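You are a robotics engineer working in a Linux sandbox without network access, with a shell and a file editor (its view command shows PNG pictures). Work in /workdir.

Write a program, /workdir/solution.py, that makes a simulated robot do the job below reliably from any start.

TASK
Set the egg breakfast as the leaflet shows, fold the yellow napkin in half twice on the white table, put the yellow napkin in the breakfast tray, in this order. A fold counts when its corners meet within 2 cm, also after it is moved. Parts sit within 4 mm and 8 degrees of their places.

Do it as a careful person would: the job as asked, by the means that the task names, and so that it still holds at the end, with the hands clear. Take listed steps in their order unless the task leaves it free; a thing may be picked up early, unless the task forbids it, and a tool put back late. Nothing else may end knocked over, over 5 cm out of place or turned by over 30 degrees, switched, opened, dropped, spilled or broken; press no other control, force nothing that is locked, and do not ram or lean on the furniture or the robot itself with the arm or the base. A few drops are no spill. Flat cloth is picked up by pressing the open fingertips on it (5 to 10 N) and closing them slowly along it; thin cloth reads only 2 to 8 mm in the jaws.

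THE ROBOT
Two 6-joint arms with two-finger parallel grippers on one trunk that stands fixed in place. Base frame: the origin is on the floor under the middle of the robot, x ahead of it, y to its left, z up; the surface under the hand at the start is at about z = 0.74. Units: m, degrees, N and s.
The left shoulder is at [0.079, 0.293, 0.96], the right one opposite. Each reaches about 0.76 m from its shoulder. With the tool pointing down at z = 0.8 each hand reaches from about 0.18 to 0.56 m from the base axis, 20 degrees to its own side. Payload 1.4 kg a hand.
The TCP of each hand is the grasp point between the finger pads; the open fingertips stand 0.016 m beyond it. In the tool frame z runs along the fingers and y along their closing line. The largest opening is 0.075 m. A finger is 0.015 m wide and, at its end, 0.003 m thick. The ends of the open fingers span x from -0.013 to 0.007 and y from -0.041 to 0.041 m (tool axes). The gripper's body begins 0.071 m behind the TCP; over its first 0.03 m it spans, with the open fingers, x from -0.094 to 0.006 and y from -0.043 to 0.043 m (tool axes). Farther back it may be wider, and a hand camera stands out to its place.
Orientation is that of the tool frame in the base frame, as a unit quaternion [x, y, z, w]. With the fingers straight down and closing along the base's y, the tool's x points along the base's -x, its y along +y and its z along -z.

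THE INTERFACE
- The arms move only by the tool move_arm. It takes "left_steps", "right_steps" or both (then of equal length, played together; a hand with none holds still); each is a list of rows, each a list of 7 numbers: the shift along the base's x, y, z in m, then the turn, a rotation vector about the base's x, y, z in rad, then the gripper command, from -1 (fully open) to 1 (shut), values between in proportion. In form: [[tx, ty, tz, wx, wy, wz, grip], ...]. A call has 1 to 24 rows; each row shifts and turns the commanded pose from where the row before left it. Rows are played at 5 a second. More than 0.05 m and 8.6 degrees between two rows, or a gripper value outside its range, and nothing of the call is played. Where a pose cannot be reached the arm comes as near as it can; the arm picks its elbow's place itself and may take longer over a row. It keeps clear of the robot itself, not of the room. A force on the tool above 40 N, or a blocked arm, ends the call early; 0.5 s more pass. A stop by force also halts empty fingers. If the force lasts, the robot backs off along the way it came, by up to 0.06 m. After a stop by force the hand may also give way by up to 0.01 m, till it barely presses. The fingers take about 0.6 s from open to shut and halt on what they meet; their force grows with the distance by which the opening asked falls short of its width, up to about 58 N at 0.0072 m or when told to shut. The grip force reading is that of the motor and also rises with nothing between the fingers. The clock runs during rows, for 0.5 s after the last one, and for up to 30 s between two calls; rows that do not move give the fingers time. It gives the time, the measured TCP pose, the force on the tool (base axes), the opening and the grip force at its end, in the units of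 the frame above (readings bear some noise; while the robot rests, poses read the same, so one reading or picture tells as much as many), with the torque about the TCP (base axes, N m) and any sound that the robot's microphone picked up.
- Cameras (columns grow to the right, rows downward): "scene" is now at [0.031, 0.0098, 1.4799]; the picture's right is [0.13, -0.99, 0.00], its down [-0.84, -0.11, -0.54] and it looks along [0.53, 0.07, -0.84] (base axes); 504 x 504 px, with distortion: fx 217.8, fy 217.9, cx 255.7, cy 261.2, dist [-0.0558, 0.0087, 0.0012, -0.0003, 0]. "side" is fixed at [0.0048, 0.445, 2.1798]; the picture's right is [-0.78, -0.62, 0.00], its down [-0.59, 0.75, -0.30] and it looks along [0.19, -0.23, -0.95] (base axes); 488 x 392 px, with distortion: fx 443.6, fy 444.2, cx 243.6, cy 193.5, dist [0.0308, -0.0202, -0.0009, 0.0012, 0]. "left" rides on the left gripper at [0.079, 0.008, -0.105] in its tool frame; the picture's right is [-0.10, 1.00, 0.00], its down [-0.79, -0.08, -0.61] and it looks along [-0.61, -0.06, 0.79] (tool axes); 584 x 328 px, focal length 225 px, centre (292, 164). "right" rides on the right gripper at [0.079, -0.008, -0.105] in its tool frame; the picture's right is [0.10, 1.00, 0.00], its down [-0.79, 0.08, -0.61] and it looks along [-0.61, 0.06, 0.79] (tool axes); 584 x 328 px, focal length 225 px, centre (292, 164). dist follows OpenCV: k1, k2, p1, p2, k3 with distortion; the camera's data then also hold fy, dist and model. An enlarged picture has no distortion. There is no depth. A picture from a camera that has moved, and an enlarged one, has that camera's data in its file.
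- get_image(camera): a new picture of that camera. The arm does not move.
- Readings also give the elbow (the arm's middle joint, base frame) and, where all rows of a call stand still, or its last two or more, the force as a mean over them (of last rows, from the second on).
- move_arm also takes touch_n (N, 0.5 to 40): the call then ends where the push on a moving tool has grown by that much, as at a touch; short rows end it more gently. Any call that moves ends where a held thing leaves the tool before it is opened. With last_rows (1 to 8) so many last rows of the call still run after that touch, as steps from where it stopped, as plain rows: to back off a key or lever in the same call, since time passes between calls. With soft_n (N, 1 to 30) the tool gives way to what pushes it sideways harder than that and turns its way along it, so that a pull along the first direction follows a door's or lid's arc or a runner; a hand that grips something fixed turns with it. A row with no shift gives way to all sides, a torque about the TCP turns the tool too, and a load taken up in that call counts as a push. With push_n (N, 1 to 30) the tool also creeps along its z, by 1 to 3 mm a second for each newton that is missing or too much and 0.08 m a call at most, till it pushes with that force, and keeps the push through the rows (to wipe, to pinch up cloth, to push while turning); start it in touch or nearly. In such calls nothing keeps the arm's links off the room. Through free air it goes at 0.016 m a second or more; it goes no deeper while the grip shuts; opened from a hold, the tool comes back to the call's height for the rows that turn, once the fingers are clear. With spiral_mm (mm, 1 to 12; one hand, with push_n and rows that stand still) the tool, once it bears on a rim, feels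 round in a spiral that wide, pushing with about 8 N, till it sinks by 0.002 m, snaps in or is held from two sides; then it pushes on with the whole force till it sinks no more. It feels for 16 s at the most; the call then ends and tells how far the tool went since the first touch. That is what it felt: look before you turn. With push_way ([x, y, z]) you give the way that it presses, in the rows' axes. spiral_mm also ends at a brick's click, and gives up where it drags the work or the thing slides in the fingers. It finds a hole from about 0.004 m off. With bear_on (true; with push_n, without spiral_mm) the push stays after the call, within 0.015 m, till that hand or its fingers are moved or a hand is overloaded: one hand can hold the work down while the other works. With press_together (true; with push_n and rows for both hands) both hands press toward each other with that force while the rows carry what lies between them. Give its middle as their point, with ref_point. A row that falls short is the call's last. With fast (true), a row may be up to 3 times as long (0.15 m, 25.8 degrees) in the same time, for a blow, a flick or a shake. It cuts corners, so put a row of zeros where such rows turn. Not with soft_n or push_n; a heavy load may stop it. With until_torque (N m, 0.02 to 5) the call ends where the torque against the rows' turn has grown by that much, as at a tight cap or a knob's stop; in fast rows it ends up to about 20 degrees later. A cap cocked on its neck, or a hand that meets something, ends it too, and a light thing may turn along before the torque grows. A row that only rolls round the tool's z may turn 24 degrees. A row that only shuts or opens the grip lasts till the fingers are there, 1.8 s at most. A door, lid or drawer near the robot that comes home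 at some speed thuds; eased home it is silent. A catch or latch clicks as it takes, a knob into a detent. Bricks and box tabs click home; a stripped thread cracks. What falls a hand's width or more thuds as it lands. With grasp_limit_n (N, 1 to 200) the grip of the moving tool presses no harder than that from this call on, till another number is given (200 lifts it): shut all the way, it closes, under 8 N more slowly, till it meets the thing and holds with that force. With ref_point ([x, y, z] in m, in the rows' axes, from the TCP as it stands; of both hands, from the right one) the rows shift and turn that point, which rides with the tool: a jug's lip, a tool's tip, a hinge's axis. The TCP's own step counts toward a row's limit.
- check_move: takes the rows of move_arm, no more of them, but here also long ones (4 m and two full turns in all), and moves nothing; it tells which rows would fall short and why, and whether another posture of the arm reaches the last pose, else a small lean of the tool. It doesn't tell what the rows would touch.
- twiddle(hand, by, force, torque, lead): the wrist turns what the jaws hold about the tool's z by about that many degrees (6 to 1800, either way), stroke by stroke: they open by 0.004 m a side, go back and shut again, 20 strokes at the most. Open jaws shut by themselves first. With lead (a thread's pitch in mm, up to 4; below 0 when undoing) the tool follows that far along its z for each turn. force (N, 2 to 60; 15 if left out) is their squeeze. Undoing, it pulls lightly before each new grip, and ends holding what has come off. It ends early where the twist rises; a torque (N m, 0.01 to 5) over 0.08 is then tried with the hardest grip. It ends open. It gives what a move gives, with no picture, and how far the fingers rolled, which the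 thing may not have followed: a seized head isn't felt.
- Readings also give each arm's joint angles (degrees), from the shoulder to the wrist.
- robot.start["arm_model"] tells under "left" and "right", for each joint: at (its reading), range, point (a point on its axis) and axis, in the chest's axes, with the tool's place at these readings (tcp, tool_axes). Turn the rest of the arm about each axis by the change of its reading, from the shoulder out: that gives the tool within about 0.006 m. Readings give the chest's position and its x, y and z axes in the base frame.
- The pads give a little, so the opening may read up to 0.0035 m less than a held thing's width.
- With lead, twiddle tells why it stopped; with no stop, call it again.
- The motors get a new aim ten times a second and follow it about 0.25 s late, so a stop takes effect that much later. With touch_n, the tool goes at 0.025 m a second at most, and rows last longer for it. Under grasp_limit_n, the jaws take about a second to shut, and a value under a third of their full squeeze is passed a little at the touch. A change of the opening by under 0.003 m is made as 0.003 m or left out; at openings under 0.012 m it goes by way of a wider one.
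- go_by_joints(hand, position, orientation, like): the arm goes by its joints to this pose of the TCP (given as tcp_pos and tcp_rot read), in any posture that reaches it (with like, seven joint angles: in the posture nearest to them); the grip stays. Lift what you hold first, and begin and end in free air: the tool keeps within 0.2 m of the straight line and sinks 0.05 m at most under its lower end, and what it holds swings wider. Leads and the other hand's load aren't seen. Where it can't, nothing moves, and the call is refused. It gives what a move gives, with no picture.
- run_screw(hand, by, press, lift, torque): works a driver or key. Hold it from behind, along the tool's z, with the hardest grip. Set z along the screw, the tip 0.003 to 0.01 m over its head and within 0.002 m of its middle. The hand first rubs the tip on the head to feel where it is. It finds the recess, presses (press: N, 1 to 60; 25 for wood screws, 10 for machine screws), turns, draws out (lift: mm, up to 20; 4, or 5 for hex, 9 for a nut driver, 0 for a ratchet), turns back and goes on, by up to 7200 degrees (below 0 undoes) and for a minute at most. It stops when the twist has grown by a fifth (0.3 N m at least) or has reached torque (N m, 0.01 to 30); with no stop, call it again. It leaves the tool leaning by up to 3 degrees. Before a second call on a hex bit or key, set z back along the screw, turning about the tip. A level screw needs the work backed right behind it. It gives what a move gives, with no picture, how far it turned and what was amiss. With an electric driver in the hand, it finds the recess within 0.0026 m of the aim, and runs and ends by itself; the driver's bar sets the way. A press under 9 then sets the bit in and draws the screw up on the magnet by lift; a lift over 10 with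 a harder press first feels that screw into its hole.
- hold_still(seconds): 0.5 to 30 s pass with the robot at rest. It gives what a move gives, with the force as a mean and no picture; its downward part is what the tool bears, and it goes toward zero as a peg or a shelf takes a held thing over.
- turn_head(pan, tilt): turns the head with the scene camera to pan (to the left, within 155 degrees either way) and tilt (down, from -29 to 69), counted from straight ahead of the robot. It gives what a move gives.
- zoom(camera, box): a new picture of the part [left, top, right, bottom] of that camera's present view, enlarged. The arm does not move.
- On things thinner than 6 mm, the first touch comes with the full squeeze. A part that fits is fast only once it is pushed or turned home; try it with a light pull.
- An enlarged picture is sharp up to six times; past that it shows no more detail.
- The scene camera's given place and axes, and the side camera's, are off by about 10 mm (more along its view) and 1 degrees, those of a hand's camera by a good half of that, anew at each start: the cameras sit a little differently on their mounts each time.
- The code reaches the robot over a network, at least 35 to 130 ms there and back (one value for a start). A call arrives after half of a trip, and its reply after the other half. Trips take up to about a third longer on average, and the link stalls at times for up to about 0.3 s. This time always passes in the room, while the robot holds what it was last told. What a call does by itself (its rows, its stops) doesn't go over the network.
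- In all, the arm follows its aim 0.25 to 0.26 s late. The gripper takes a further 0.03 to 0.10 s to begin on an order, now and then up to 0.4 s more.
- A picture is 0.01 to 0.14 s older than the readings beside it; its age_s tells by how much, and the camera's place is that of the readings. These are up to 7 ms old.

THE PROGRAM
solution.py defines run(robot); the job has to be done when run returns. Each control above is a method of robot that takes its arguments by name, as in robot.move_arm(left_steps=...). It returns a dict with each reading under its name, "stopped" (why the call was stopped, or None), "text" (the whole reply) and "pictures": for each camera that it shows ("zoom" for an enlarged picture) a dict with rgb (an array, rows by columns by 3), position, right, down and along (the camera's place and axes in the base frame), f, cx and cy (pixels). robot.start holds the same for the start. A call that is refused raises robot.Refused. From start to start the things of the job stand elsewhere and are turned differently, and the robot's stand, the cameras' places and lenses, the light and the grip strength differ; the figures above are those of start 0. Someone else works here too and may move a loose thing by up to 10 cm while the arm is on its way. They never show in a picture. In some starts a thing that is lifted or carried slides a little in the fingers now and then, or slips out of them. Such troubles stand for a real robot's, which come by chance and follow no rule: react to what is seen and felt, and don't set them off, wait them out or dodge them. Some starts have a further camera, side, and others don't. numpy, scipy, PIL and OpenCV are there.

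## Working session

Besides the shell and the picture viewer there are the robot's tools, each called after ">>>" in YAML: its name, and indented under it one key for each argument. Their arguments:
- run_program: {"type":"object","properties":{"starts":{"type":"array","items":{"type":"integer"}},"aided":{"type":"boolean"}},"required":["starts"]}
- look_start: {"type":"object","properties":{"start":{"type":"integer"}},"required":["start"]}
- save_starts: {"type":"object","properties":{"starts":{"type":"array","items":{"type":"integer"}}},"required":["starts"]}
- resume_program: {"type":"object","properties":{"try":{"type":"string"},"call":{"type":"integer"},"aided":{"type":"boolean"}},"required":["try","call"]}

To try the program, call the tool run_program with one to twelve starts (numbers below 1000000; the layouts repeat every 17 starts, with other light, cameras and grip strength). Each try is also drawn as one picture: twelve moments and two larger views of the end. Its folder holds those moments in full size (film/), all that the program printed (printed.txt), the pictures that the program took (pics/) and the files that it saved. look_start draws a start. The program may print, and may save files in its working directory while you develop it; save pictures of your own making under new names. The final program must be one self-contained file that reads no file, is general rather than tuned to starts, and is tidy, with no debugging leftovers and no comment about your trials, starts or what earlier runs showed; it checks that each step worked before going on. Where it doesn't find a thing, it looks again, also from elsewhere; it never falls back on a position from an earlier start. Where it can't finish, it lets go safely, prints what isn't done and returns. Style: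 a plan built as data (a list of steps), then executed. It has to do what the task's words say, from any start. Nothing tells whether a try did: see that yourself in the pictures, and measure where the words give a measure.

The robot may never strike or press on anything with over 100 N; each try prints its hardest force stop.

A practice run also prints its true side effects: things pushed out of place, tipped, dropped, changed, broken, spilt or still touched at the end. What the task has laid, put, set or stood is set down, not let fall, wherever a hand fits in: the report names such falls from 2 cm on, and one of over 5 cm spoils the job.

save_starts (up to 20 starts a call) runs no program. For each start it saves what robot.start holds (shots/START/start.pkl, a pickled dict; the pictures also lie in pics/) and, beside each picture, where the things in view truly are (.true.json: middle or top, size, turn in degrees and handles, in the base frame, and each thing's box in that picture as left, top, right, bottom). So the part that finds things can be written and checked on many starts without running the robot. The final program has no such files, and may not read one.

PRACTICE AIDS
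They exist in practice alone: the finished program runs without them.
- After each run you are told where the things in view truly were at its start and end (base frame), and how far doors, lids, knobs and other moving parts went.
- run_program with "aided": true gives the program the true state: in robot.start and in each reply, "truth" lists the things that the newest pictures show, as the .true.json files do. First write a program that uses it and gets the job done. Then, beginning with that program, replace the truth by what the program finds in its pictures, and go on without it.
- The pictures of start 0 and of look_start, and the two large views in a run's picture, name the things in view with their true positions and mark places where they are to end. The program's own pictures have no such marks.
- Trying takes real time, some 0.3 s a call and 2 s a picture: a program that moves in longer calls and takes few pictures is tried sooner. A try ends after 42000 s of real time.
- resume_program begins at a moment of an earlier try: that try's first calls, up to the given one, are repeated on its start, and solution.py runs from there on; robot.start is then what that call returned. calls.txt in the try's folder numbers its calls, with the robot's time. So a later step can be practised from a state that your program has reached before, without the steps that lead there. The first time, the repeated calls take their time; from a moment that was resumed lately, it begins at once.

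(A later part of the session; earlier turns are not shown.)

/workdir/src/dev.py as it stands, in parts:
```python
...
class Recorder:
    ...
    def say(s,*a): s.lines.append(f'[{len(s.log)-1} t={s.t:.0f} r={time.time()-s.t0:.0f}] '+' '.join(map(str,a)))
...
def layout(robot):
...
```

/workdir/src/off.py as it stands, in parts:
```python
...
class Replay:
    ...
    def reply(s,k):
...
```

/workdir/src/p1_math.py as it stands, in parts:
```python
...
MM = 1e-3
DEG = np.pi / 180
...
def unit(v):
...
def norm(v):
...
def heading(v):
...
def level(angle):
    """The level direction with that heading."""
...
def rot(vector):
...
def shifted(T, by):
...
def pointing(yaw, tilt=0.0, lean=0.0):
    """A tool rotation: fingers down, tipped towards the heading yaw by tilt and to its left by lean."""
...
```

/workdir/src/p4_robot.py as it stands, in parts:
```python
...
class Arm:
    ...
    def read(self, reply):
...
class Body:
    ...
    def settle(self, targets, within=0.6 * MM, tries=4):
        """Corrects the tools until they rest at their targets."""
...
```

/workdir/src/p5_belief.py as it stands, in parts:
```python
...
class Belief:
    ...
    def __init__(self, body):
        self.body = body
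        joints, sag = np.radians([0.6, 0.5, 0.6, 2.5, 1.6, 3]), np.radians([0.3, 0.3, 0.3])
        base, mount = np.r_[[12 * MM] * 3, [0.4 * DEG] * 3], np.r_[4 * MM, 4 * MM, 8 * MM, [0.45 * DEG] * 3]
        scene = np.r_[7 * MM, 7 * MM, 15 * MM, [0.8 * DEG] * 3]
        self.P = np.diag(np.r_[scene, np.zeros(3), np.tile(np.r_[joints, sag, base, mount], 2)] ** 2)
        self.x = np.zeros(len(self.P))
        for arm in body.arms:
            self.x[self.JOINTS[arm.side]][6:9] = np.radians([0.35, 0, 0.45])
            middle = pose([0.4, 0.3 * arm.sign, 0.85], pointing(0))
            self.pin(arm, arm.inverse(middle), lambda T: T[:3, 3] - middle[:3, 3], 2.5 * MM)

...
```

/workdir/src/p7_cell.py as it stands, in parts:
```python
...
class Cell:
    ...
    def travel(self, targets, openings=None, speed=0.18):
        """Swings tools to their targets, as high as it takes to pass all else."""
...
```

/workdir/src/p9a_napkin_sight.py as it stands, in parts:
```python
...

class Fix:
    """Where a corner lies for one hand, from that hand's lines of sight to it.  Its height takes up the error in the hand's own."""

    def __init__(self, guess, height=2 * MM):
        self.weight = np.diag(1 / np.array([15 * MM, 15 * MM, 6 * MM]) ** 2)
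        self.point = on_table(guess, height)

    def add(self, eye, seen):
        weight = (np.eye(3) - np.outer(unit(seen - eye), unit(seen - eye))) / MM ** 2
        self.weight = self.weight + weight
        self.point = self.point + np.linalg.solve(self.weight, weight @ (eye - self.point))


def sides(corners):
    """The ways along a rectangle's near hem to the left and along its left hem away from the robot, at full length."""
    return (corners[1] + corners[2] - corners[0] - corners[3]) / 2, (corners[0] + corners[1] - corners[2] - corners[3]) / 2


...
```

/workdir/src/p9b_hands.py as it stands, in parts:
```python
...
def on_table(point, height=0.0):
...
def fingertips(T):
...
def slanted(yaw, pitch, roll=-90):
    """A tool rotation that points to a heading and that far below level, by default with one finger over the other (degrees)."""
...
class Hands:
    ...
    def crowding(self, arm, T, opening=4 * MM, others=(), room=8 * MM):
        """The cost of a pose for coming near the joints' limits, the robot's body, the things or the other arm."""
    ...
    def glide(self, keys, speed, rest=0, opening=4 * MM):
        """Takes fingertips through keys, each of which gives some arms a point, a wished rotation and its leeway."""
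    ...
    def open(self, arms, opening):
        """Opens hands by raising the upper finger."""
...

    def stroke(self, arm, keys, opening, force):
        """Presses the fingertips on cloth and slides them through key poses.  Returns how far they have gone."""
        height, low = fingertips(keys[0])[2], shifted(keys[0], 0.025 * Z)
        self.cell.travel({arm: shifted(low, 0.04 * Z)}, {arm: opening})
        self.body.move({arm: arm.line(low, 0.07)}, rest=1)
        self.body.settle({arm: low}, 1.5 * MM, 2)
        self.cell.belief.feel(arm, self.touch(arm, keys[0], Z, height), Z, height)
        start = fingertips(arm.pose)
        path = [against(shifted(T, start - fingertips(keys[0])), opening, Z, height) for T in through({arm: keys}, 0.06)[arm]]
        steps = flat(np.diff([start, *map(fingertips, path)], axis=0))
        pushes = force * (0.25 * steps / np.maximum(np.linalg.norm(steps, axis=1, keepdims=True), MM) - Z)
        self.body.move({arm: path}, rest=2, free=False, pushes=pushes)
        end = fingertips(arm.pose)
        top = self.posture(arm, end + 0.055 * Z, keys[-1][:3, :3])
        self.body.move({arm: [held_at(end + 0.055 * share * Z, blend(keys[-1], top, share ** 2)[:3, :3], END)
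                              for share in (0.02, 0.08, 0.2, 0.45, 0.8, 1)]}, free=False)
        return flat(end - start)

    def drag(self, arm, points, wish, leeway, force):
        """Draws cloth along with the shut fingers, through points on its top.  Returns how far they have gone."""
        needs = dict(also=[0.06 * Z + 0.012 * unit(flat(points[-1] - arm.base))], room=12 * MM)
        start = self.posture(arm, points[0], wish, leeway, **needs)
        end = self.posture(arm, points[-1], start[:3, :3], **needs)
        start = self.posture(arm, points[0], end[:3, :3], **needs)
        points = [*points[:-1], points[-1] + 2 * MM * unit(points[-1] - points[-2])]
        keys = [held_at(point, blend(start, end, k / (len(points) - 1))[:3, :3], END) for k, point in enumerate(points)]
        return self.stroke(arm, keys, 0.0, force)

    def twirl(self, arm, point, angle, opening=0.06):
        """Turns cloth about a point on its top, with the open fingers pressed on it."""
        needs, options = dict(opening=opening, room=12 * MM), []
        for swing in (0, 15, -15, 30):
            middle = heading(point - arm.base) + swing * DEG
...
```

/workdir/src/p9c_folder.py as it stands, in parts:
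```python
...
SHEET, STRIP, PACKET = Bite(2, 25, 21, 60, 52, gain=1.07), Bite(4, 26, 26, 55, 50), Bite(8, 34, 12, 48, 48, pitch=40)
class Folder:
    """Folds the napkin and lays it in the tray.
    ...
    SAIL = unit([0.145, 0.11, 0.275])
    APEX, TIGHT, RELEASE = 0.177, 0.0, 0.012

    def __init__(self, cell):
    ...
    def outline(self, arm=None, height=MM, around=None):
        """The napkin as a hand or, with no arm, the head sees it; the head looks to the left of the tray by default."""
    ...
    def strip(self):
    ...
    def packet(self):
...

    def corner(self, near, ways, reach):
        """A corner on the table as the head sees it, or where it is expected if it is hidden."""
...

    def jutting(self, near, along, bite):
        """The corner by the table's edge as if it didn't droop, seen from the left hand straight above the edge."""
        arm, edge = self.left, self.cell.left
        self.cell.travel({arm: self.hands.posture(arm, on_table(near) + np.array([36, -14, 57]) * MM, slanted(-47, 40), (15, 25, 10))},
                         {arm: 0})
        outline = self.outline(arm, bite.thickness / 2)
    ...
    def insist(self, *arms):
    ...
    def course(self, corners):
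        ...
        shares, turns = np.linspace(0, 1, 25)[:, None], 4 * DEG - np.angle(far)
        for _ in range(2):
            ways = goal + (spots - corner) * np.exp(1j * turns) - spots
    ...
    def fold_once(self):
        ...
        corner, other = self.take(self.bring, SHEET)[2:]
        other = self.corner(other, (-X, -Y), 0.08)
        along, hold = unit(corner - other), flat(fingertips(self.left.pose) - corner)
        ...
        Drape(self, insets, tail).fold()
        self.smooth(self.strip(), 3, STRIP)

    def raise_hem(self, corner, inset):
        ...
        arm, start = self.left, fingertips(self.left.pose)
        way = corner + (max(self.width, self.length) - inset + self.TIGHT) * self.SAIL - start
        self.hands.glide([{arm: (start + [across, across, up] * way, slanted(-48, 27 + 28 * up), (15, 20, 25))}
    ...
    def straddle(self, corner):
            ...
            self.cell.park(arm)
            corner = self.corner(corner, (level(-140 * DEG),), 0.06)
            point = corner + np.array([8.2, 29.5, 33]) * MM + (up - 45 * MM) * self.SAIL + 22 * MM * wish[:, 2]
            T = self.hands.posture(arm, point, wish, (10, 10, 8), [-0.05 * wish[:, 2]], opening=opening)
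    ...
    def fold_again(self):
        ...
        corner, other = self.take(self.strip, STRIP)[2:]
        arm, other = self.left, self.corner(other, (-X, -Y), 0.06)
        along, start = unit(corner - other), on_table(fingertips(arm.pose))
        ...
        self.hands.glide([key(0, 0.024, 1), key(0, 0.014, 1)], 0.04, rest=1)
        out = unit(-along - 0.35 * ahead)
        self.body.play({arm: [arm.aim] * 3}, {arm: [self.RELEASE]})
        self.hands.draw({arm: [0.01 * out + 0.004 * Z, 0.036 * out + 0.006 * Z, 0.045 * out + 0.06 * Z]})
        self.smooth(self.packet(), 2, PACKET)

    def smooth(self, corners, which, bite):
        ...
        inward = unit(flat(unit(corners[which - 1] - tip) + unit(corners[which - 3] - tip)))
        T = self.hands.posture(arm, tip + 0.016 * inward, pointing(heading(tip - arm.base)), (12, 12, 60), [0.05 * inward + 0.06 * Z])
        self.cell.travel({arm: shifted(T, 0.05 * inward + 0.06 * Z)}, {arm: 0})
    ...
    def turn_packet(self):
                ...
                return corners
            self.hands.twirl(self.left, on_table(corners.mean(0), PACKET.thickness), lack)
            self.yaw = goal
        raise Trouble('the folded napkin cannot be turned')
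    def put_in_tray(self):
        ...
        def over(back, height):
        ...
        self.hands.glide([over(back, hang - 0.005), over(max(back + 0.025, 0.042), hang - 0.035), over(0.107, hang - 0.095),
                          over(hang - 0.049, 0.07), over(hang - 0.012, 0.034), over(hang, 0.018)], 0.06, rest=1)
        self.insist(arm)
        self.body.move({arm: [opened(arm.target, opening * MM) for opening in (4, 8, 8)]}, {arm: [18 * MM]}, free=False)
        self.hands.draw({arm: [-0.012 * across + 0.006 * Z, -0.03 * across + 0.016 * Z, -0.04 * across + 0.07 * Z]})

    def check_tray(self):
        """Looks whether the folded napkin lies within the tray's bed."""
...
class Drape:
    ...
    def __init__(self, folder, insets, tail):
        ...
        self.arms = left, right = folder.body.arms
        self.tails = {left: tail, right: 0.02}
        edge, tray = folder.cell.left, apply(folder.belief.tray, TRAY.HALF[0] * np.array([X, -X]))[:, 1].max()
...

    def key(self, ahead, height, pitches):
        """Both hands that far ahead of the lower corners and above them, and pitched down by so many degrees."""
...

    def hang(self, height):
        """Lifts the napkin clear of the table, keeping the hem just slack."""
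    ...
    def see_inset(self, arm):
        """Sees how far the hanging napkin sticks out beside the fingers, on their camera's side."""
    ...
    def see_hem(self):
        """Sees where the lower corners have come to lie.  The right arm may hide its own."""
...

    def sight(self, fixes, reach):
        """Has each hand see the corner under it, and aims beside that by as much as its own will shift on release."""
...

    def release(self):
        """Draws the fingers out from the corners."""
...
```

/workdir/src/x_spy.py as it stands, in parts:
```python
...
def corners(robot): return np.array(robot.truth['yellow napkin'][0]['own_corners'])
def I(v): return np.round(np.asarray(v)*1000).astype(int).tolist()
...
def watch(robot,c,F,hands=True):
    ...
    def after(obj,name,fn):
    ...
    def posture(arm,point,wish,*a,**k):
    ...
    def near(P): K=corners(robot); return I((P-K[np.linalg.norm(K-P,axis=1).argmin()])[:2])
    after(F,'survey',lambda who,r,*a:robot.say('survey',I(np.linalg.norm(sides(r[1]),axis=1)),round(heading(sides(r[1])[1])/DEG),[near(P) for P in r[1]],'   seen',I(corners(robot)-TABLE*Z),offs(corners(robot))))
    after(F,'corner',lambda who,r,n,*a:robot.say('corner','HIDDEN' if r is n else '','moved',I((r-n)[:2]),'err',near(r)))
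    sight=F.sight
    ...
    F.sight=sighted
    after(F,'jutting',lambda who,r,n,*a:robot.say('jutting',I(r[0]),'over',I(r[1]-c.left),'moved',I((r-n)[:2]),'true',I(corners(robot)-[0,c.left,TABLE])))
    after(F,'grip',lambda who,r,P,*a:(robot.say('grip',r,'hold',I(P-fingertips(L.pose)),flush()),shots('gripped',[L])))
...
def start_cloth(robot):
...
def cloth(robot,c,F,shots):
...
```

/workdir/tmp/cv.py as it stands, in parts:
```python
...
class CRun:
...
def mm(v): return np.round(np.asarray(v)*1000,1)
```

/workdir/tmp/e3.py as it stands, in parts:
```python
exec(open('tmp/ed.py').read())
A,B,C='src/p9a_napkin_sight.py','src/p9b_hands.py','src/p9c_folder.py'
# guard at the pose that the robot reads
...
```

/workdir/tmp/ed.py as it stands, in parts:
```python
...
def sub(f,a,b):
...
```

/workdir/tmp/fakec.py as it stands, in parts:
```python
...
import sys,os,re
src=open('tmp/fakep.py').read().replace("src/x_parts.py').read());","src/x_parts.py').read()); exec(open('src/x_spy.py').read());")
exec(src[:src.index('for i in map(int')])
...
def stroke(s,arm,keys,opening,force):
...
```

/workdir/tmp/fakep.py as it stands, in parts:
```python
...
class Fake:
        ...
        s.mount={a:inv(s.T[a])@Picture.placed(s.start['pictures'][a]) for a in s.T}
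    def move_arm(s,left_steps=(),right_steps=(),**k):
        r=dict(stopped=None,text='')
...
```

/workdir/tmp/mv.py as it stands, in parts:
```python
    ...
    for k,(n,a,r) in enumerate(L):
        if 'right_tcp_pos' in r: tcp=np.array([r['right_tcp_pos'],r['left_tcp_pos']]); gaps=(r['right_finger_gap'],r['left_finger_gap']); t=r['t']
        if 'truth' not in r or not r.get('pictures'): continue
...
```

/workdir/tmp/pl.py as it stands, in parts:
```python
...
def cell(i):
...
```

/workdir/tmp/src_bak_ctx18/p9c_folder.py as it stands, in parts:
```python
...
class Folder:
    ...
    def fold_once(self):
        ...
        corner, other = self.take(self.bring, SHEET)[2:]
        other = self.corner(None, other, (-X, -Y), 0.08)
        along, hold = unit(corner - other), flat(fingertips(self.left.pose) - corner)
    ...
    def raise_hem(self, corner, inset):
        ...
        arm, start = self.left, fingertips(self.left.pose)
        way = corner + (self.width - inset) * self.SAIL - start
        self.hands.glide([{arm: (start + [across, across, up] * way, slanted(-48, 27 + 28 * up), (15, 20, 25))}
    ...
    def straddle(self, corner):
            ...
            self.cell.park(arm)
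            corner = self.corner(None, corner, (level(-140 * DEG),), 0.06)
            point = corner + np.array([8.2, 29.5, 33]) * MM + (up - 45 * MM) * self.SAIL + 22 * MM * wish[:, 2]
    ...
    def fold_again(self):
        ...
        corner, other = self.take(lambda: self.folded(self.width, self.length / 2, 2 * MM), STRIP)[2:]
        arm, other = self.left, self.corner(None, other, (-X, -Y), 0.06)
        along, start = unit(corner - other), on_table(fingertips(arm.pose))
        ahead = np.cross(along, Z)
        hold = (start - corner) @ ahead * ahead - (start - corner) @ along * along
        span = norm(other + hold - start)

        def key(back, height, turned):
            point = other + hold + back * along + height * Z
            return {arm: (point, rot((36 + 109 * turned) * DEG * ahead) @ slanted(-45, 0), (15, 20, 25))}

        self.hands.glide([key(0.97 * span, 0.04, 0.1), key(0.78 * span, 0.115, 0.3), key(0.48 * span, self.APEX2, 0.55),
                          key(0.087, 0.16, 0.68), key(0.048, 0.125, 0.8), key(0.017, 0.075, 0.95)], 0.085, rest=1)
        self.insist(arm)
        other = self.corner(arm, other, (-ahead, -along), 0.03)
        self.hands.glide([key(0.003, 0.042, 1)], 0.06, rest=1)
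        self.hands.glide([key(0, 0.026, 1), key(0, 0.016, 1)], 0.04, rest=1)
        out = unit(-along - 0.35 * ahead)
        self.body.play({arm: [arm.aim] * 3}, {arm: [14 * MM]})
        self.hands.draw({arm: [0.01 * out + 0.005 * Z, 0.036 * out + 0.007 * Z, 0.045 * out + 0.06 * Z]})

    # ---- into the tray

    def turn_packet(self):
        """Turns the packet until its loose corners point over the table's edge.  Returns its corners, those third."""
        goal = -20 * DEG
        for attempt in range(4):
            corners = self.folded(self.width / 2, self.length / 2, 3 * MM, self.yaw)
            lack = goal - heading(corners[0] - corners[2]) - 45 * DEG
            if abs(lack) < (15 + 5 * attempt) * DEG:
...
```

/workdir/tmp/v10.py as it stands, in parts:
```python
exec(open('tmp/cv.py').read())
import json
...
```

```bash
cd /workdir; cat src/p4_robot.py
```

```text
# ---------------------------------------------------------------- the robot

OPEN = 75 * MM
TIP = 16 * MM * Z


class Arm:
    """One arm's kinematics and readings, and the aim that its soft joints need to reach a pose."""
    UPPER, FORE, WRIST, HAND = 0.264, np.array([0.245, 0, 0.06]), 0.074, np.array([0.044, 0, 0.1664])
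    FLANGE = np.array([[0, 0, 1.0], [0, 1, 0], [-1, 0, 0]])
    LOW, HIGH = np.radians([[-140, -85, 24, -86, -86, -115], [140, 114, 165, 86, 86, 115]])
    FRICTION = np.radians([0.3, 0.85, 0.6, 0.5, 0.35, 0.4])
    STIFFNESS = np.array([80, 80, 80, 10, 10, 10])
    SHELL = MM * np.array([[-44, 0, -125, 38], [86, -8, -114, 17], [60, -8, -110, 8], [35, -8, -105, 8]] +
                          [[x, y, -91, 20] for x in (-12, -44, -76) for y in (-36, 0, 36)])
    FINGER = MM * np.array([[5, 1.5, 14, 2], [-3, 1.5, 14, 2], [4, 3, 3, 3.5], [-12, 3, 4, 3.5], [2, 4, -10, 5],
                            [-12, 4, -10, 5], [-26, 4, -10, 5], [-1, 8, -26, 8], [-22, 8, -26, 8], [-42, 7, -27, 7],
                            [-5, 12, -48, 12], [-32, 12, -48, 12], [-62, 11, -49, 11], [-80, 11, -62, 11]])
    BACKLASH = np.radians([0.18, 0, 0, 0.05, 0.07, 0.1])

    def __init__(self, side, start):
        self.side, self.sign = side, 1 if side == 'left' else -1
        self.base = np.array(start['chest position']) + [0.06, 0.3 * self.sign, 0]
        self.errors = np.zeros(15)
        self.read(start)
        self.aim, self.goal, self.way, self.opening = self.forward(self.q), self.q, np.zeros(6), OPEN
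        self.load = None
        self.lag = np.c_[np.zeros(6), self.FRICTION]
        self.doubt = np.array([np.diag([f, f / 4]) ** 2 for f in self.FRICTION])
        self.mount = inv(self.aim) @ Picture.placed(start['pictures'][side])

    def read(self, reply):
        turn = Rotation.from_quat(reply[self.side + '_tcp_rot']).as_matrix()
        self.q = self.inverse(pose(reply[self.side + '_tcp_pos'], turn))
        self.gap = reply[self.side + '_finger_gap']
        self.force = np.array(reply[self.side + '_wrist_force'])

    def links(self, q):
        """The places of the elbow, of the wrist's two joints and of its motor, and the tool's pose."""
        plane = rot(q[0] * Z)
        elbow = self.base + plane @ (0.02 * X + self.UPPER * rot(q[1] * Y) @ Z)
        knuckle = elbow + plane @ rot((q[1] + q[2] - np.pi / 2) * Y) @ self.FORE
        hand = plane @ rot((q[1] + q[2] + q[3] - np.pi / 2) * Y)
        wrist = knuckle + self.WRIST * hand[:, 0]
        R = hand @ rot(q[4] * Z) @ rot(q[5] * X) @ self.FLANGE
        return elbow, knuckle, wrist, wrist + 0.065 * hand[:, 2], pose(wrist + R @ self.HAND, R)

    def forward(self, q):
        return self.links(q)[-1]

    def spheres(self, T, opening):
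        """Centres and radii of spheres that make up the arm with its tool at T, the fingers last."""
        elbow, knuckle, wrist, motor, _ = self.links(self.inverse(T))
        shares = np.linspace(0, 1, 7)[:, None]
        crook = elbow + 0.3 * rot(0.5 * unit(np.cross(knuckle - elbow, elbow - self.base))) @ (knuckle - elbow)
        links = np.vstack([self.base + shares * (elbow - self.base), crook + shares * (knuckle - crook), wrist, motor])
        radii = np.array([60, 45, 40, 40, 40, 48, 55, 52, 46, 40, 40, 40, 42, 44, 42, 44]) * MM
        hand = np.vstack([self.SHELL * [1, -self.sign, 1, 1]] +
                         [(self.FINGER + [0, opening / 2, 0, 0]) * [1, side, 1, 1] for side in (-1, 1)])
        return np.vstack([links, apply(T, hand[:, :3])]), np.r_[radii, hand[:, 3]]

    def guard(self, T):
        """How far the arm stays from the room that the robot keeps free round its deck, mast and shoulder."""
        centres, radii = self.spheres(self.forward(self.joints(T)), OPEN)
        radii[[13, 17]] += 10 * MM
        radii[-2 * len(self.FINGER):] += 12 * MM
        centres, radii = centres[9:], radii[9:]
        deck = outside(centres, [-1, -0.427, 0.788], [0.16, 0.427, 0.848])
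        mast = np.hypot(centres[:, 0] + 0.038, centres[:, 1]) - 0.02
        shoulder = np.linalg.norm(np.maximum(centres - self.base, [-1, -1, 0]), axis=1) - 0.056
        return float((np.min([deck, mast, shoulder], axis=0) - radii).min())

    def inverse(self, T):
        """The joint angles for a pose; beyond the arm's reach the elbow is under its limit."""
        wrist = apply(T, -self.HAND) - self.base
        swing = heading(wrist)
        M = rot(-swing * Z) @ T[:3, :3] @ self.FLANGE.T
        pitch = np.arctan2(-M[2, 0], M[0, 0])
        out = np.hypot(wrist[0], wrist[1]) - 0.02 - self.WRIST * np.cos(pitch)
        up = wrist[2] + self.WRIST * np.sin(pitch)
        fore = norm(self.FORE)
        cosine = (out ** 2 + up ** 2 - self.UPPER ** 2 - fore ** 2) / (2 * self.UPPER * fore)
        bend = np.arccos(max(cosine, -1)) if cosine < 1 else -np.sqrt(2 * cosine - 2)
        shoulder = np.arctan2(out, up) - np.arctan2(fore * np.sin(bend), self.UPPER + fore * np.cos(bend))
        elbow = bend + np.arctan2(self.FORE[2], self.FORE[0])
        return np.array([swing, shoulder, elbow, wrap(pitch + np.pi / 2 - shoulder - elbow),
                         np.arcsin(np.clip(M[1, 0], -1, 1)), np.arctan2(-M[1, 2], M[1, 1])])

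    def slip(self, q, errors):
        """How far the links stand from the motors' angles: by a fixed offset and by their weight."""
        upper, fore, hand = np.sin(q[1]), np.sin(q[1] + q[2] - 0.24), np.sin(q[1] + q[2] + q[3])
        return errors[:6] + np.r_[0, errors[6:9] * [upper + 0.6 * fore, fore + 0.4 * hand, hand], 0, 0]

    def true(self, q, errors):
        """Where the tool truly is at these motor angles, given the errors of the joints and the base."""
        return nudge(errors[9:], self.base) @ self.forward(q + self.slip(q, errors) - self.way * self.BACKLASH)

    @property
    def pose(self):
        return self.true(self.q, self.errors)

    @property
    def target(self):
        """The true pose that the tool was last sent to."""
        return self.true(self.goal, self.errors)

    def joints(self, T):
        """The motor angles that bring the tool truly to a pose."""
        q = self.inverse(inv(nudge(self.errors[9:], self.base)) @ T)
        return q - self.slip(q - self.errors[:6], self.errors) + self.way * self.BACKLASH

    def margin(self, T):
        """How far the joints stay from their limits at a pose; below zero it is out of reach."""
        q = self.joints(T)
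        return float(np.minimum(q - self.LOW, self.HIGH - q).min())

    def slack(self, T):
        """How much farther out than a pose the arm could reach."""
        q = self.joints(T)
        fore, offset = norm(self.FORE), np.arctan2(self.FORE[2], self.FORE[0])
        most, now = (np.sqrt(self.UPPER ** 2 + fore ** 2 + 2 * self.UPPER * fore * np.cos(elbow - offset))
                     for elbow in (self.LOW[2], q[2]))
        return most - now

    def line(self, T, speed=0.12, start=None):
        """Poses, one for each row, that ease along the straight line to T."""
        start = self.target if start is None else start
        step = motion(T @ inv(start), start[:3, 3])
        return [blend(start, T, s) for s in eased(max(norm(step[:3]), 0.25 * norm(step[3:])), speed)]

    def sweep(self, T, speed=0.18, rise=0.0, start=None):
        """Poses that ease to T by an even turn of all joints, with the shoulder raised on the way."""
        start = self.target if start is None else start
        a, b = self.inverse(start), self.inverse(T)
        length = max(norm(T[:3, 3] - start[:3, 3]), np.abs((b - a) * [0.45, 0.4, 0.35, 0.25, 0.25, 0.25]).max())
        return [self.forward(a + s * (b - a) - rise * (1 - (2 * s - 1) ** 4) * np.eye(6)[1])
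                for s in eased(length + 0.6 * rise, speed)]

    def aim_at(self, T, push):
        """The pose to command: each joint is aimed past its goal by as much as it trails."""
        step = self.joints(T) - self.goal
        self.way = np.where(np.abs(step) > 0.04 * DEG, np.sign(step), self.way)
        self.goal = np.where(np.abs(step) > 0.04 * DEG, self.joints(T), self.goal)
        return self.forward(self.goal + self.lag[:, 0] + self.way * self.lag[:, 1] + self.give(self.goal, push))

    def give(self, q, push):
        """How far the joints give way when the fingertips exert a push."""
        if not push.any():
            return np.zeros(6)
        tips = np.array([apply(self.forward(q + step), TIP) for step in 1e-5 * np.eye(7, 6)])
        return (tips[:6] - tips[6]) / 1e-5 @ push / self.STIFFNESS

    def learn(self, before):
        """Updates the joints' lags after a free move from the angles `before`."""
        trailing = self.inverse(self.aim) - self.q
        travel = norm(self.q - before)
        for j, way in enumerate(self.way):
            self.doubt[j] += np.diag([0.3, 0.15]) ** 2 * self.FRICTION[j] ** 2 * (0.05 + min(travel, 1))
            h = np.array([1, way])
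            noise = 0.06 * DEG if way else self.FRICTION[j]
            gain = self.doubt[j] @ h / (h @ self.doubt[j] @ h + noise ** 2)
            self.lag[j] += gain * (trailing[j] - h @ self.lag[j])
            self.doubt[j] -= np.outer(gain, h @ self.doubt[j])
        self.lag[:, 1] = np.clip(self.lag[:, 1], 0.3 * self.FRICTION, 2.5 * self.FRICTION)

    def lose_track(self):
        """Guesses the command after the robot has changed it by itself."""
        self.goal = self.q
        self.aim = self.forward(self.q + self.way * self.lag[:, 1])
        self.lag[:, 0] = 0
        self.doubt[:, 0, 0] += (2 * self.FRICTION) ** 2


def eased(length, speed):
    """The shares of a way that are done after each row, with a soft start and end."""
    n = max(1, int(np.ceil(5 * length / speed + min(2.0, length / (3 * MM)) - 1)))
    rates = np.minimum(np.minimum(np.arange(n) + 1, n - np.arange(n)), 2.5)
    return np.cumsum(rates) / rates.sum()


def grip_command(opening):
    return float(np.clip(1 - 2 * opening / OPEN, -1, 1))


class Body:
    """Both arms and the cameras."""

    def __init__(self, robot):
        self.robot = robot
        self.left, self.right = self.arms = [Arm(side, robot.start) for side in ('left', 'right')]
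        self.lenses = dict(robot.start['pictures'])

    def call(self, control, **arguments):
        reply = getattr(self.robot, control)(**arguments)
        for arm in self.arms:
            arm.read(reply)
        return reply

    def play(self, aims, openings=None, **options):
        """Commands the aims, a list of poses for each arm, row by row.  Returns the last reply."""
        rows = {arm: [] for arm in aims}
        for k in range(max(map(len, aims.values()))):
            steps = {}
            for arm, path in aims.items():
                aim = path[min(k, len(path) - 1)]
                steps[arm], arm.aim = motion(aim @ inv(arm.aim), arm.aim[:3, 3]), aim
                if openings and arm in openings:
                    arm.opening = openings[arm][min(k, len(openings[arm]) - 1)]
            parts = 1 + int(max(max(norm(s[:3]) / 0.049, norm(s[3:]) / (8.4 * DEG)) for s in steps.values()))
            for arm, step in steps.items():
                rows[arm] += [[*(step / parts).tolist(), grip_command(arm.opening)]] * parts
        count = len(next(iter(rows.values())))
        size = int(np.ceil(count / np.ceil(count / 24)))
        for k in range(0, count, size):
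            reply = self.call('move_arm', **{arm.side + '_steps': r[k:k + size] for arm, r in rows.items()}, **options)
            short = "robot's body" in reply['text']
            if reply['stopped'] or short:
                break
        if reply['stopped'] or short:
            for arm in aims:
                arm.lose_track()
        if short:
            raise Trouble('an arm came too near the robot itself')
        return reply

    def move(self, paths, openings=None, rest=0, free=True, pushes=(0 * Z,), **options):
        """Takes the tools along true poses, with a push for each row if given.

        Only a move through free air teaches the joints' lags.
        """
        before = {arm: arm.q for arm in paths}
        for arm, path in paths.items():
            if arm.margin(path[-1]) < -1.5 * DEG:
                raise Trouble(f'the {arm.side} arm cannot reach there')
        aims = {arm: [arm.aim_at(T, pushes[min(k, len(pushes) - 1)]) for k, T in enumerate(path + path[-1:] * rest)]
                for arm, path in paths.items()}
        reply = self.play(aims, openings, **options)
        if reply['stopped'] and free:
            raise Trouble('a move was stopped: ' + str(reply['stopped']))
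        for arm in paths:
            if free:
                arm.learn(before[arm])
        return reply

    def settle(self, targets, within=0.6 * MM, tries=4):
        """Corrects the tools until they rest at their targets."""
        for _ in range(tries):
            off = {arm: T for arm, T in targets.items() if norm(arm.pose[:3, 3] - T[:3, 3]) > within}
            if not off:
                break
            for arm in off:
                arm.goal = arm.q
            self.move({arm: [T] for arm, T in off.items()}, rest=1)

    def adjust(self, arm, T, speed=0.05, **options):
        """Takes a tool from where it has come to rest to a pose nearby."""
        arm.goal = arm.q
        return self.move({arm: arm.line(T, speed)}, rest=1, **options)

    def grip(self, arm, opening, rows=1, **options):
        """Changes the opening evenly over so many rows."""
        openings = np.linspace(min(arm.opening, OPEN), opening, rows + 1)[1:]
        return self.play({arm: [arm.aim] * rows}, {arm: openings}, **options)

    def picture(self, camera, box=None):
        """The camera's whole picture, or an enlarged part of it."""
        if box is None:
            return Picture(self.robot.get_image(camera=camera)['pictures'][camera])
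        return Picture(self.robot.zoom(camera=camera, box=[int(round(v)) for v in box])['pictures']['zoom'])

    def turn_head(self, pan, tilt):
        self.call('turn_head', pan=pan, tilt=tilt)
        self.lenses['scene'] = self.robot.get_image(camera='scene')['pictures']['scene']
```

```bash
cd /workdir; sed -n '/^class Tray/,/def /p' src/p3_shapes.py; cat > tmp/a.py <<'E'
exec(open('tmp/cv.py').read())
for s,ks in ((158,(207,208,209,210,211,213,214)),(166,(192,193,194,196,197))):
    r=CRun('030',s)
    for k in ks:
        l=r.r.log[k]; rep=r.r.reply(k)
        if l[0]=='move_arm':
            rows=np.array(l[1]['left_steps']); print(s,k,len(rows),mm(rows[:,:3].sum(0)),mm(rep['left_tcp_pos']),rep['left_wrist_force'],rep['left_torque'],rep['left_joint angles'],rep['stopped'],[x for x in rep['text'].split('\n') if 'short' in x or 'reach' in x])
E
python3 tmp/a.py; python3 tmp/lab.py 030 0.9 4 "put in tray 2,put in tray 2+L" 158 166 && echo ok
```

```text
class Tray:
    """The breakfast tray: y runs towards its row of rings, and z from its underside."""
    HALF, HEIGHT, FLOOR, WALL = np.array([120, 172]) * MM, 22 * MM, 6 * MM, 8 * MM
    RING_Y, RING_TOP, RING_WALL, ROUND, SEAM = 133.8 * MM, 12 * MM, 4 * MM, 2 * MM, 6.6 * MM
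    RINGS = [(-84 * MM, 19.7 * MM), (-27 * MM, 16.7 * MM), (27 * MM, 16.7 * MM), (84 * MM, 19.7 * MM)]
    FITTINGS = np.array([[0, 50, 0, 112, 56, 14], [19, 68, 0, 25, 90, 21], [0, 110, 0, 108, 158, 12]]) * MM
    BLOCKS = np.array([[-111, 111, 49.5, 54.3], [17.6, 26, 68, 89], [-26, -17.6, 68, 89]]) * MM
    BED = np.array([0, -57, 6]) * MM

    def distances(self, points):
158 207 13 [  -0.9 -212.4  -21.6] [ 503.3 -188.   991. ] [-4.4, 6.0, -1.8] [-0.05, -0.07, -0.08] [46.4, 59.3, 0.0, 27.7, 49.0, 99.9, 89.9] None []
158 210 15 [ -69.1   69.7 -111. ] [ 433.  -117.8  866.1] [4.3, -4.6, 0.0] [0.07, 0.04, -0.09] [46.9, 36.1, 0.0, 97.8, 3.4, 100.5, 90.0] None []
158 211 15 [ -84.5   85.  -126.3] [360.2 -45.4 765.4] [1.0, -0.3, 3.9] [0.08, 0.0, -0.05] [47.5, 37.8, 0.0, 132.7, -36.1, 100.8, 90.6] None []
158 214 3 [  9.4 -10.4  18.5] [359.  -44.5 764. ] [0.3, 0.9, -2.2] [-0.13, -0.05, -0.04] [47.6, 37.5, 0.0, 132.1, -34.0, 100.9, 90.8] None []
166 193 15 [ -73.3   66.9 -109. ] [ 468.4 -117.3  877.9] [5.1, -4.0, -1.1] [0.06, 0.07, -0.09] [46.8, 38.5, 0.0, 93.0, 3.7, 108.6, 95.8] None []
166 194 15 [ -89.    81.8 -127.3] [391.3 -47.6 778.5] [1.5, 0.5, 4.0] [0.02, -0.05, -0.1] [48.1, 38.5, 0.0, 129.2, -35.3, 109.7, 97.3] None []
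166 197 3 [15.9 -2.8 19.5] [390.3 -40.  772.6] [-1.2, 0.4, -3.3] [-0.06, -0.06, -0.02] [47.6, 38.1, 0.0, 128.8, -31.9, 109.5, 97.3] None []
ok
```

View /workdir/tmp/m.png

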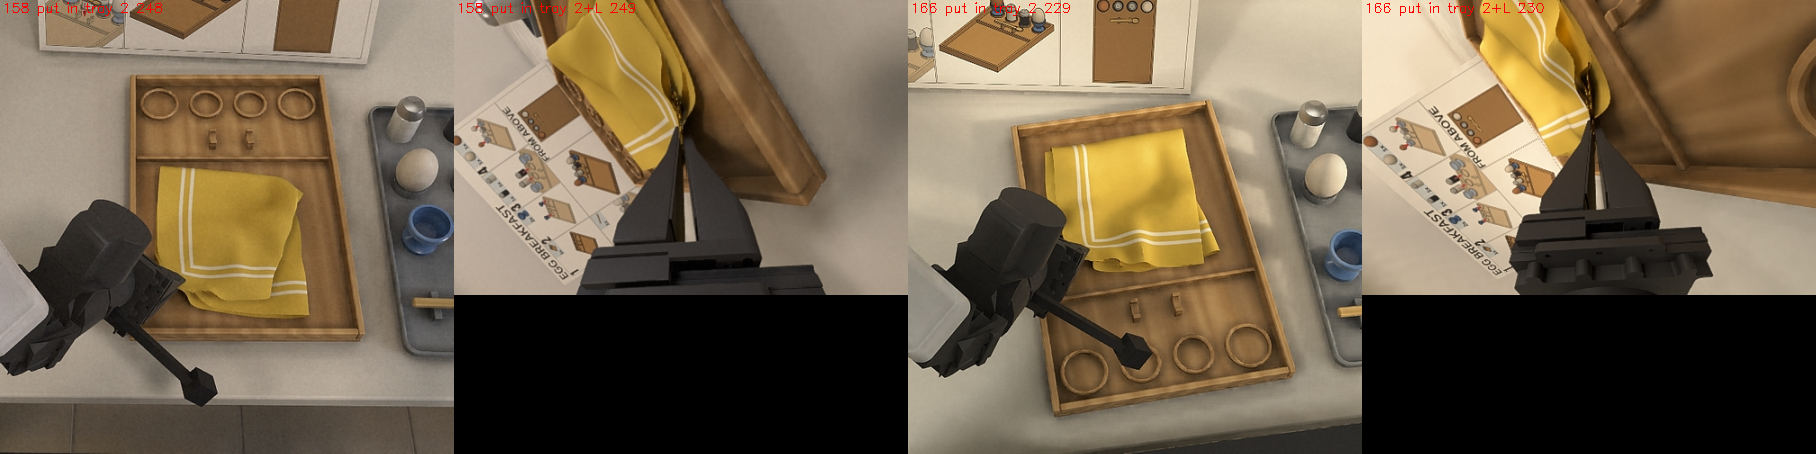

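```bash
cd /workdir; cp -r src tmp/src_bak_ctx19; cat > tmp/e1.py <<'E'
exec(open('tmp/ed.py').read())
A,B,C='src/p9a_napkin_sight.py','src/p9b_hands.py','src/p9c_folder.py'
def cut(path,a,b,new=''):
    s=open(path).read(); i=s.index(a); j=s.index(b,i) if b else len(s); open(path,'w').write(s[:i]+new+s[j:])
cut(A,'class Fix:','def sides(')
cut(B,'    def twirl(',None,'''    def wheel(self, arm, point, pivot, angle):
        """Turns cloth about a pivot, with the shut fingers pressed on a point of its top and turning along."""
        shares, options = np.linspace(0, 1, 7), []
        points = [np.minimum(pivot + rot(share * angle * Z) @ (point - pivot), [2, self.cell.left - 0.03, 2]) for share in shares]
        for swing in (0, 15, -15, 30):
            middle = heading(points[3] - arm.base) + swing * DEG
            keys = [self.posture(arm, point, pointing(middle + (share - 0.5) * angle), (8, 25, 1), [0.05 * Z], room=12 * MM)
                    for point, share in zip(points, shares)]
            options.append((sum(self.crowding(arm, T, room=12 * MM) + 3 * (1 + T[2, 2]) for T in keys), keys))
            if options[-1][0] < 2:
                break
        self.stroke(arm, min(options, key=first)[1], 4.5)
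''')
sub(B,'def stroke(self, arm, keys, opening, force):\n        """Presses the fingertips','def stroke(self, arm, keys, force):\n        """Presses the shut fingertips')
sub(B,'shifted(low, 0.04 * Z)}, {arm: opening})','shifted(low, 0.04 * Z)}, {arm: 0})')
sub(B,'fingertips(keys[0])), opening, Z, height)','fingertips(keys[0])), 0, Z, height)')
sub(B,'self.stroke(arm, keys, 0.0, force)','self.stroke(arm, keys, force)')
sub(C,'    APEX, TIGHT, RELEASE = 0.177, 0.0, 0.012\n','    DEPTH = 0.012\n')
sub(C,' - inset + self.TIGHT) *',' - inset) *')
sub(C,'+ 22 * MM * wish[:, 2]','+ self.DEPTH * wish[:, 2]')
sub(C,'[self.RELEASE]','[12 * MM]')
cut(C,'    def corner(self, near','    def jutting(','''    def corner(self, arm, near, ways, reach, height=2 * MM):
        """A corner on the table as a hand or the head sees it, or where it is expected if it is hidden."""
        with suppress(Trouble):
            return on_table(self.outline(arm, height).corner(near, ways, reach))
        return near

''')
sub(C,'self.corner(other, (-X, -Y), 0.08)','self.corner(None, other, (-X, -Y), 0.08)')
sub(C,'self.corner(corner, (level(-140','self.corner(None, corner, (level(-140')
sub(C,'''        self.cell.travel({arm: self.hands.posture(arm, on_table(near) + np.array([36, -14, 57]) * MM, slanted(-47, 40), (15, 25, 10))},
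                         {arm: 0})''','''        above = on_table(near) + np.array([36 - 90 * max(along[0], 0), -14, 57]) * MM
        self.cell.travel({arm: self.hands.posture(arm, above, slanted(-47, 40), (15, 25, 10))}, {arm: 0})''')
sub(C,'self.smooth(self.strip(), 3, STRIP)','self.smooth(on_table(self.strip()[3], STRIP.thickness / 2), unit(X + Y))')
cut(C,'        arm, other = self.left, self.corner(other','        out = unit(-along - 0.35','''        arm, other = self.left, self.corner(None, other, (-X, -Y), 0.06)
        along, start = unit(corner - other), on_table(fingertips(arm.pose))
        ahead = np.cross(along, Z)
        hold = (start - corner) @ ahead * ahead - (start - corner) @ along * along
        span = norm(other + hold - start)

        def key(back, height, turned):
            point = other + hold - 5 * MM * ahead + (back - 4 * MM) * along + height * Z
            return {arm: (point, rot((36 + 109 * turned) * DEG * ahead) @ slanted(-45, 0), (15, 20, 25))}

        def sight(reach):
            return self.corner(arm, other, (-ahead, -along), reach, 6 * MM)

        way = [key(0.97 * span, 0.04, 0.1), key(0.78 * span + 8 * MM, 0.115, 0.3), key(0.48 * span + 8 * MM, 0.176, 0.55)]
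        for again in (True, False):
            self.hands.glide(way + [key(0.095, 0.161, 0.68), key(0.056, 0.127, 0.8)], 0.085, rest=1)
            self.insist(arm)
            other = sight(0.04)
            self.hands.glide([key(0.024, 0.079, 0.95)], 0.07, rest=1)
            other = sight(0.035)
            self.hands.glide([key(0.008, 0.046, 1)], 0.06, rest=1)
            before, other = other, sight(0.03)
            if norm(other - before - 4 * MM * ahead) < 7 * MM:
                break
            other = other + (other - before - 4 * MM * ahead) / 2
            way = [key(0.03, 0.085, 0.95), key(0.06, 0.13, 0.8)]
        self.hands.glide([key(0.002, 0.03, 1), key(0, 0.02, 1)], 0.04, rest=1)
''')
sub(C,'for again in (True, False):','for _ in range(2):')
cut(C,'        self.smooth(self.packet(), 2','        T = self.hands.posture(arm, tip + 0.016','''        self.smooth(on_table(self.packet()[2], PACKET.thickness / 2), unit(ahead + along))

    def smooth(self, tip, inward):
        """Strokes the layers at a corner flat, from within."""
        arm = self.left
''')
sub(C,'''            self.hands.twirl(self.left, on_table(corners.mean(0), PACKET.thickness), lack)
''','''            middle, lever = on_table(corners.mean(0), PACKET.thickness), unit(corners[2] - corners[0])
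            self.hands.wheel(self.left, middle + 0.055 * lever, middle - 0.082 * lever, lack)
''')
sub(C,'''over(hang, 0.018)], 0.06, rest=1)
        self.insist(arm)
''','''over(hang, 0.018)], 0.06, rest=1)
        self.insist(arm)
        self.body.settle({arm: arm.target}, 4 * MM, 1)
''')
sub(C,'''-0.04 * across + 0.07 * Z]})
''','''-0.04 * across + 0.07 * Z]})
        self.smooth(far - (diagonal - 4 * MM) * across + PACKET.thickness / 2 * Z, across)
''')
cut(C,'    def sight(self, fixes','    def release(','''    def sight(self, reach):
        """Has each hand see the corner under it."""
        for arm in self.arms:
            self.corners[arm] = self.folder.corner(arm, self.corners[arm], (-self.ahead, arm.sign * self.left), reach, 3 * MM)

    def fold(self):
        (left, right), key, glide = self.arms, self.key, self.hands.glide
        hang = self.folder.length - 0.02
        self.hang(hang + 0.02)
        self.see_inset(right)
        glide([key(0.01 - self.back, hang - 0.005, (36, 25)), key(0.085 - self.back, hang - 0.04, (40, 25)),
               key(0.125, hang - 0.075, (40, 20)), key(0.165, 0.22, (40, 18))], 0.08)
        self.see_hem()
        glide([key(self.folder.length / 2 + 0.01, 0.177, (40, 15)), key(0.135, 0.167, (36, 15)),
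               key(0.072, 0.115, (25, 20)), key(0.043, 0.07, (14, 28))], 0.07, rest=1)
        self.folder.insist(*self.arms)
        self.sight(0.04)
        glide([key(0.006, 0.043, (4, 36), self.tails)], 0.05, rest=1)
        self.sight(0.02)
        glide([key(0, 0.024, (0, 40), self.tails), key(0, 0.015, (0, 40), self.tails)], 0.04, rest=1)
        self.release()

''')
sub(C,'self.tails = {left: tail, right: 0.02}','self.tails = {left: tail + 9 * MM, right: 22 * MM}')
cut(C,'    def key(self, ahead, height, pitches)','    def hang(','''    def key(self, ahead, height, pitches, landing=False):
        """Both hands that far ahead of the lower corners and above them, and pitched down by so many degrees.

        For the landing it is the corners that they hold which count.
        """
        left, right = self.arms
        wishes = {left: (rot(pitches[0] * DEG * Y) @ slanted(-48, 27), (15, 20, 25)),
                  right: (rot(pitches[1] * DEG * Y) @ slanted(self.skew, 0), (45, 6, 20))}
        return {arm: (self.corners[arm] + (ahead + landing * self.tails[arm]) * self.ahead + height * Z
                      - arm.sign * (self.insets[arm] - (1 + 3.5 * landing) * MM) * self.left, rot(self.yaw * Z) @ wish, leeway)
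                for arm, (wish, leeway) in wishes.items()}

''')
s=open(C).read().replace(', self.tails)',', True)'); open(C,'w').write(s)
S='src/x_spy.py'
cut(S,"    after(F,'corner'","    after(F,'jutting'","""    after(F,'corner',lambda who,r,arm,n,*a:robot.say('sight '+arm.side if arm else 'corner','HIDDEN' if r is n else '','moved',I((r-n)[:2]),'err',near(r)))
""")
E
python3 tmp/e1.py; cat > src/e24.py <<'E'
@recorded
def run(robot):
    n=[1,3,4,5,6,9,10,13,14,16,0,2,7,8,11,12,15].index(layout(robot))
    Folder.DEPTH=[11,14][n%2]*MM; robot.say('variant depth',I(Folder.DEPTH))
    cloth(robot,*start_cloth(robot))
E
./build.sh src/x_spy.py src/e24.py; cat tmp/fakec.py; cat tmp/sm.py
```

```text
duplicates: []
2707 solution.py
# dry run of the cloth code: ideal kinematics, a rigid napkin
import sys,os,re
src=open('tmp/fakep.py').read().replace("src/x_parts.py').read());","src/x_parts.py').read()); exec(open('src/x_spy.py').read());")
exec(src[:src.index('for i in map(int')])
WIDTH[0]=.002
def find_tray(s):
    s.belief.put_tray(true_pose(s.body.robot.truth['breakfast tray'][0])); s.backdrop.pose=pose(s.belief.tray[:3,3]+.177*X); s.whites['scene']=np.zeros(3)
Cell.find_tray=find_tray; Cell.calibrate=lambda *a:3
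def setK(s,K): s.body.robot.truth['yellow napkin'][0]['own_corners']=np.array(K).tolist()
class O: picture=None
Folder.survey=lambda s,h=0,yaw=0:(s.cell.park(*s.body.arms),(O,s.Q.copy()))[1]
Folder.corner=lambda s,near,*a:s.Q[3] if near[2]<1 and norm(s.Q[3]-near)<.05 and sys._getframe(2).f_code.co_name in('fold_once','straddle') else near
jut=Folder.jutting
def jutting(s,near,along,bite):
    try: jut(s,near,along,bite)
    except Trouble as e:
        if 'seen' not in str(e): raise
    return s.Q[2].copy()
def outline(*a): raise Trouble('not seen')
Folder.jutting=jutting; Folder.outline=outline; Folder.check_tray=lambda s:None
def table_edge(p,w,start,way,along): top=ROBOT[0].truth['white table'][0]['top']; return top[1]+.708 if way[1] else .35-top[0]
ROBOT=[0]; init=Folder.__init__
def __init__(s,c): init(s,c); s.Q=on_table(corners(c.body.robot)); s.hands.F=s; ROBOT[0]=c.body.robot
Folder.__init__=__init__
Hands.touch=lambda s,arm,T,n,o,*a:(s.body.move({arm:arm.line(against(T,arm.opening,n,o))}),leading(arm.pose,arm.opening,n))[1]
Belief.feel=lambda *a:None
st=Hands.stroke
def stroke(s,arm,keys,opening,force):
    r=st(s,arm,keys,opening,force); Q=s.F.Q; P=np.array([fingertips(T) for T in through({arm:keys},.03)[arm]]); p=fingertips(keys[0])
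    w=swerve(complex_of(p-Q.mean(0)),complex_of(P.T))*(norm(Q[1]-Q[2])>.3)+(rotvec(keys[-1]@inv(keys[0]))[2] if opening else 0)
    s.F.Q=(Q-p)@rot(w*Z).T+P[-1]; setK(s,s.F.Q); return r
Hands.stroke=stroke
rel=Drape.release
def release(s):
    rel(s); a,b=(s.corners[k] for k in s.arms); s.folder.Q=np.array([b+.175*s.ahead,a+.175*s.ahead,a,b])
Drape.release=release
pk=Folder.packet
def packet(s):
    Q=s.Q
    if norm(Q[2]-Q[3])>.3: s.Q=np.array([(Q[0]+Q[1])/2,(Q[2]+Q[3])/2,Q[3],Q[0]])
    return pk(s)
Folder.packet=packet
Thing0=Thing
for i in map(int,sys.argv[2:]):
    t=time.time(); f=Fake(i); os.chdir('tmp'); run(f); os.chdir('..'); L=open('tmp/log.txt').read().split('\n')
    print('==',i,round(time.time()-t),'s'); print('\n'.join(l[:200] for l in L if not re.search(r'\]     [a-zA-Z]|survey|corner|calib|sight|felt',l) or os.environ.get('ALL')))
# compact summary of a cloth run
import sys,re,glob,json
import numpy as np
run=sys.argv[1]
for d in sorted(glob.glob(f'runs/{run}_start*')):
    L=[re.sub(r'^\[\d+ t=\d+ r=\d+\] *','',l) for l in open(d+'/log.txt')]
    def K(lab,n=-1):
        h=[l for l in L if re.match(lab+r' \[\[',l)]
        return np.array(json.loads(re.search(r'\[\[.*?\]\]',h[n]).group())) if h else None
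    def rel(lab,n=-1):
        k=K(lab,n)
        if k is None: return '-'
        return ' '.join(','.join(map(str,k[i]-k[0])) for i in (1,2,3))+' =%d'%max(np.linalg.norm(a-b) for a in k for b in k)
    def pr(lab):
        k=K(lab)
        return '-' if k is None else ','.join(map(str,k[3]-k[0]))+' '+','.join(map(str,k[2]-k[1]))
    g=lambda p:[l.strip() for l in L if re.match(p,l)]
    st=g('straddle'); rh=K('raise hem 0'); b=K('both'); f0=K('fold 0')
    print(d[-3:],g('variant')[0][8:],'| K3z',rh[3,2] if rh is not None else '', 'str',re.sub(r' ','',st[0][11:26]) if st else '','hem',(f0[0,0],f0[1,0]) if f0 is not None else '','| rel',pr('release 1'),'F1',pr('FOLD 1'))
    print('    pre',rel(r'fold again \d'),'| F2',rel('FOLD 2'),'| grip',rel('gripped'),'| tray',rel('IN tray'), *g('ENDED'))
```

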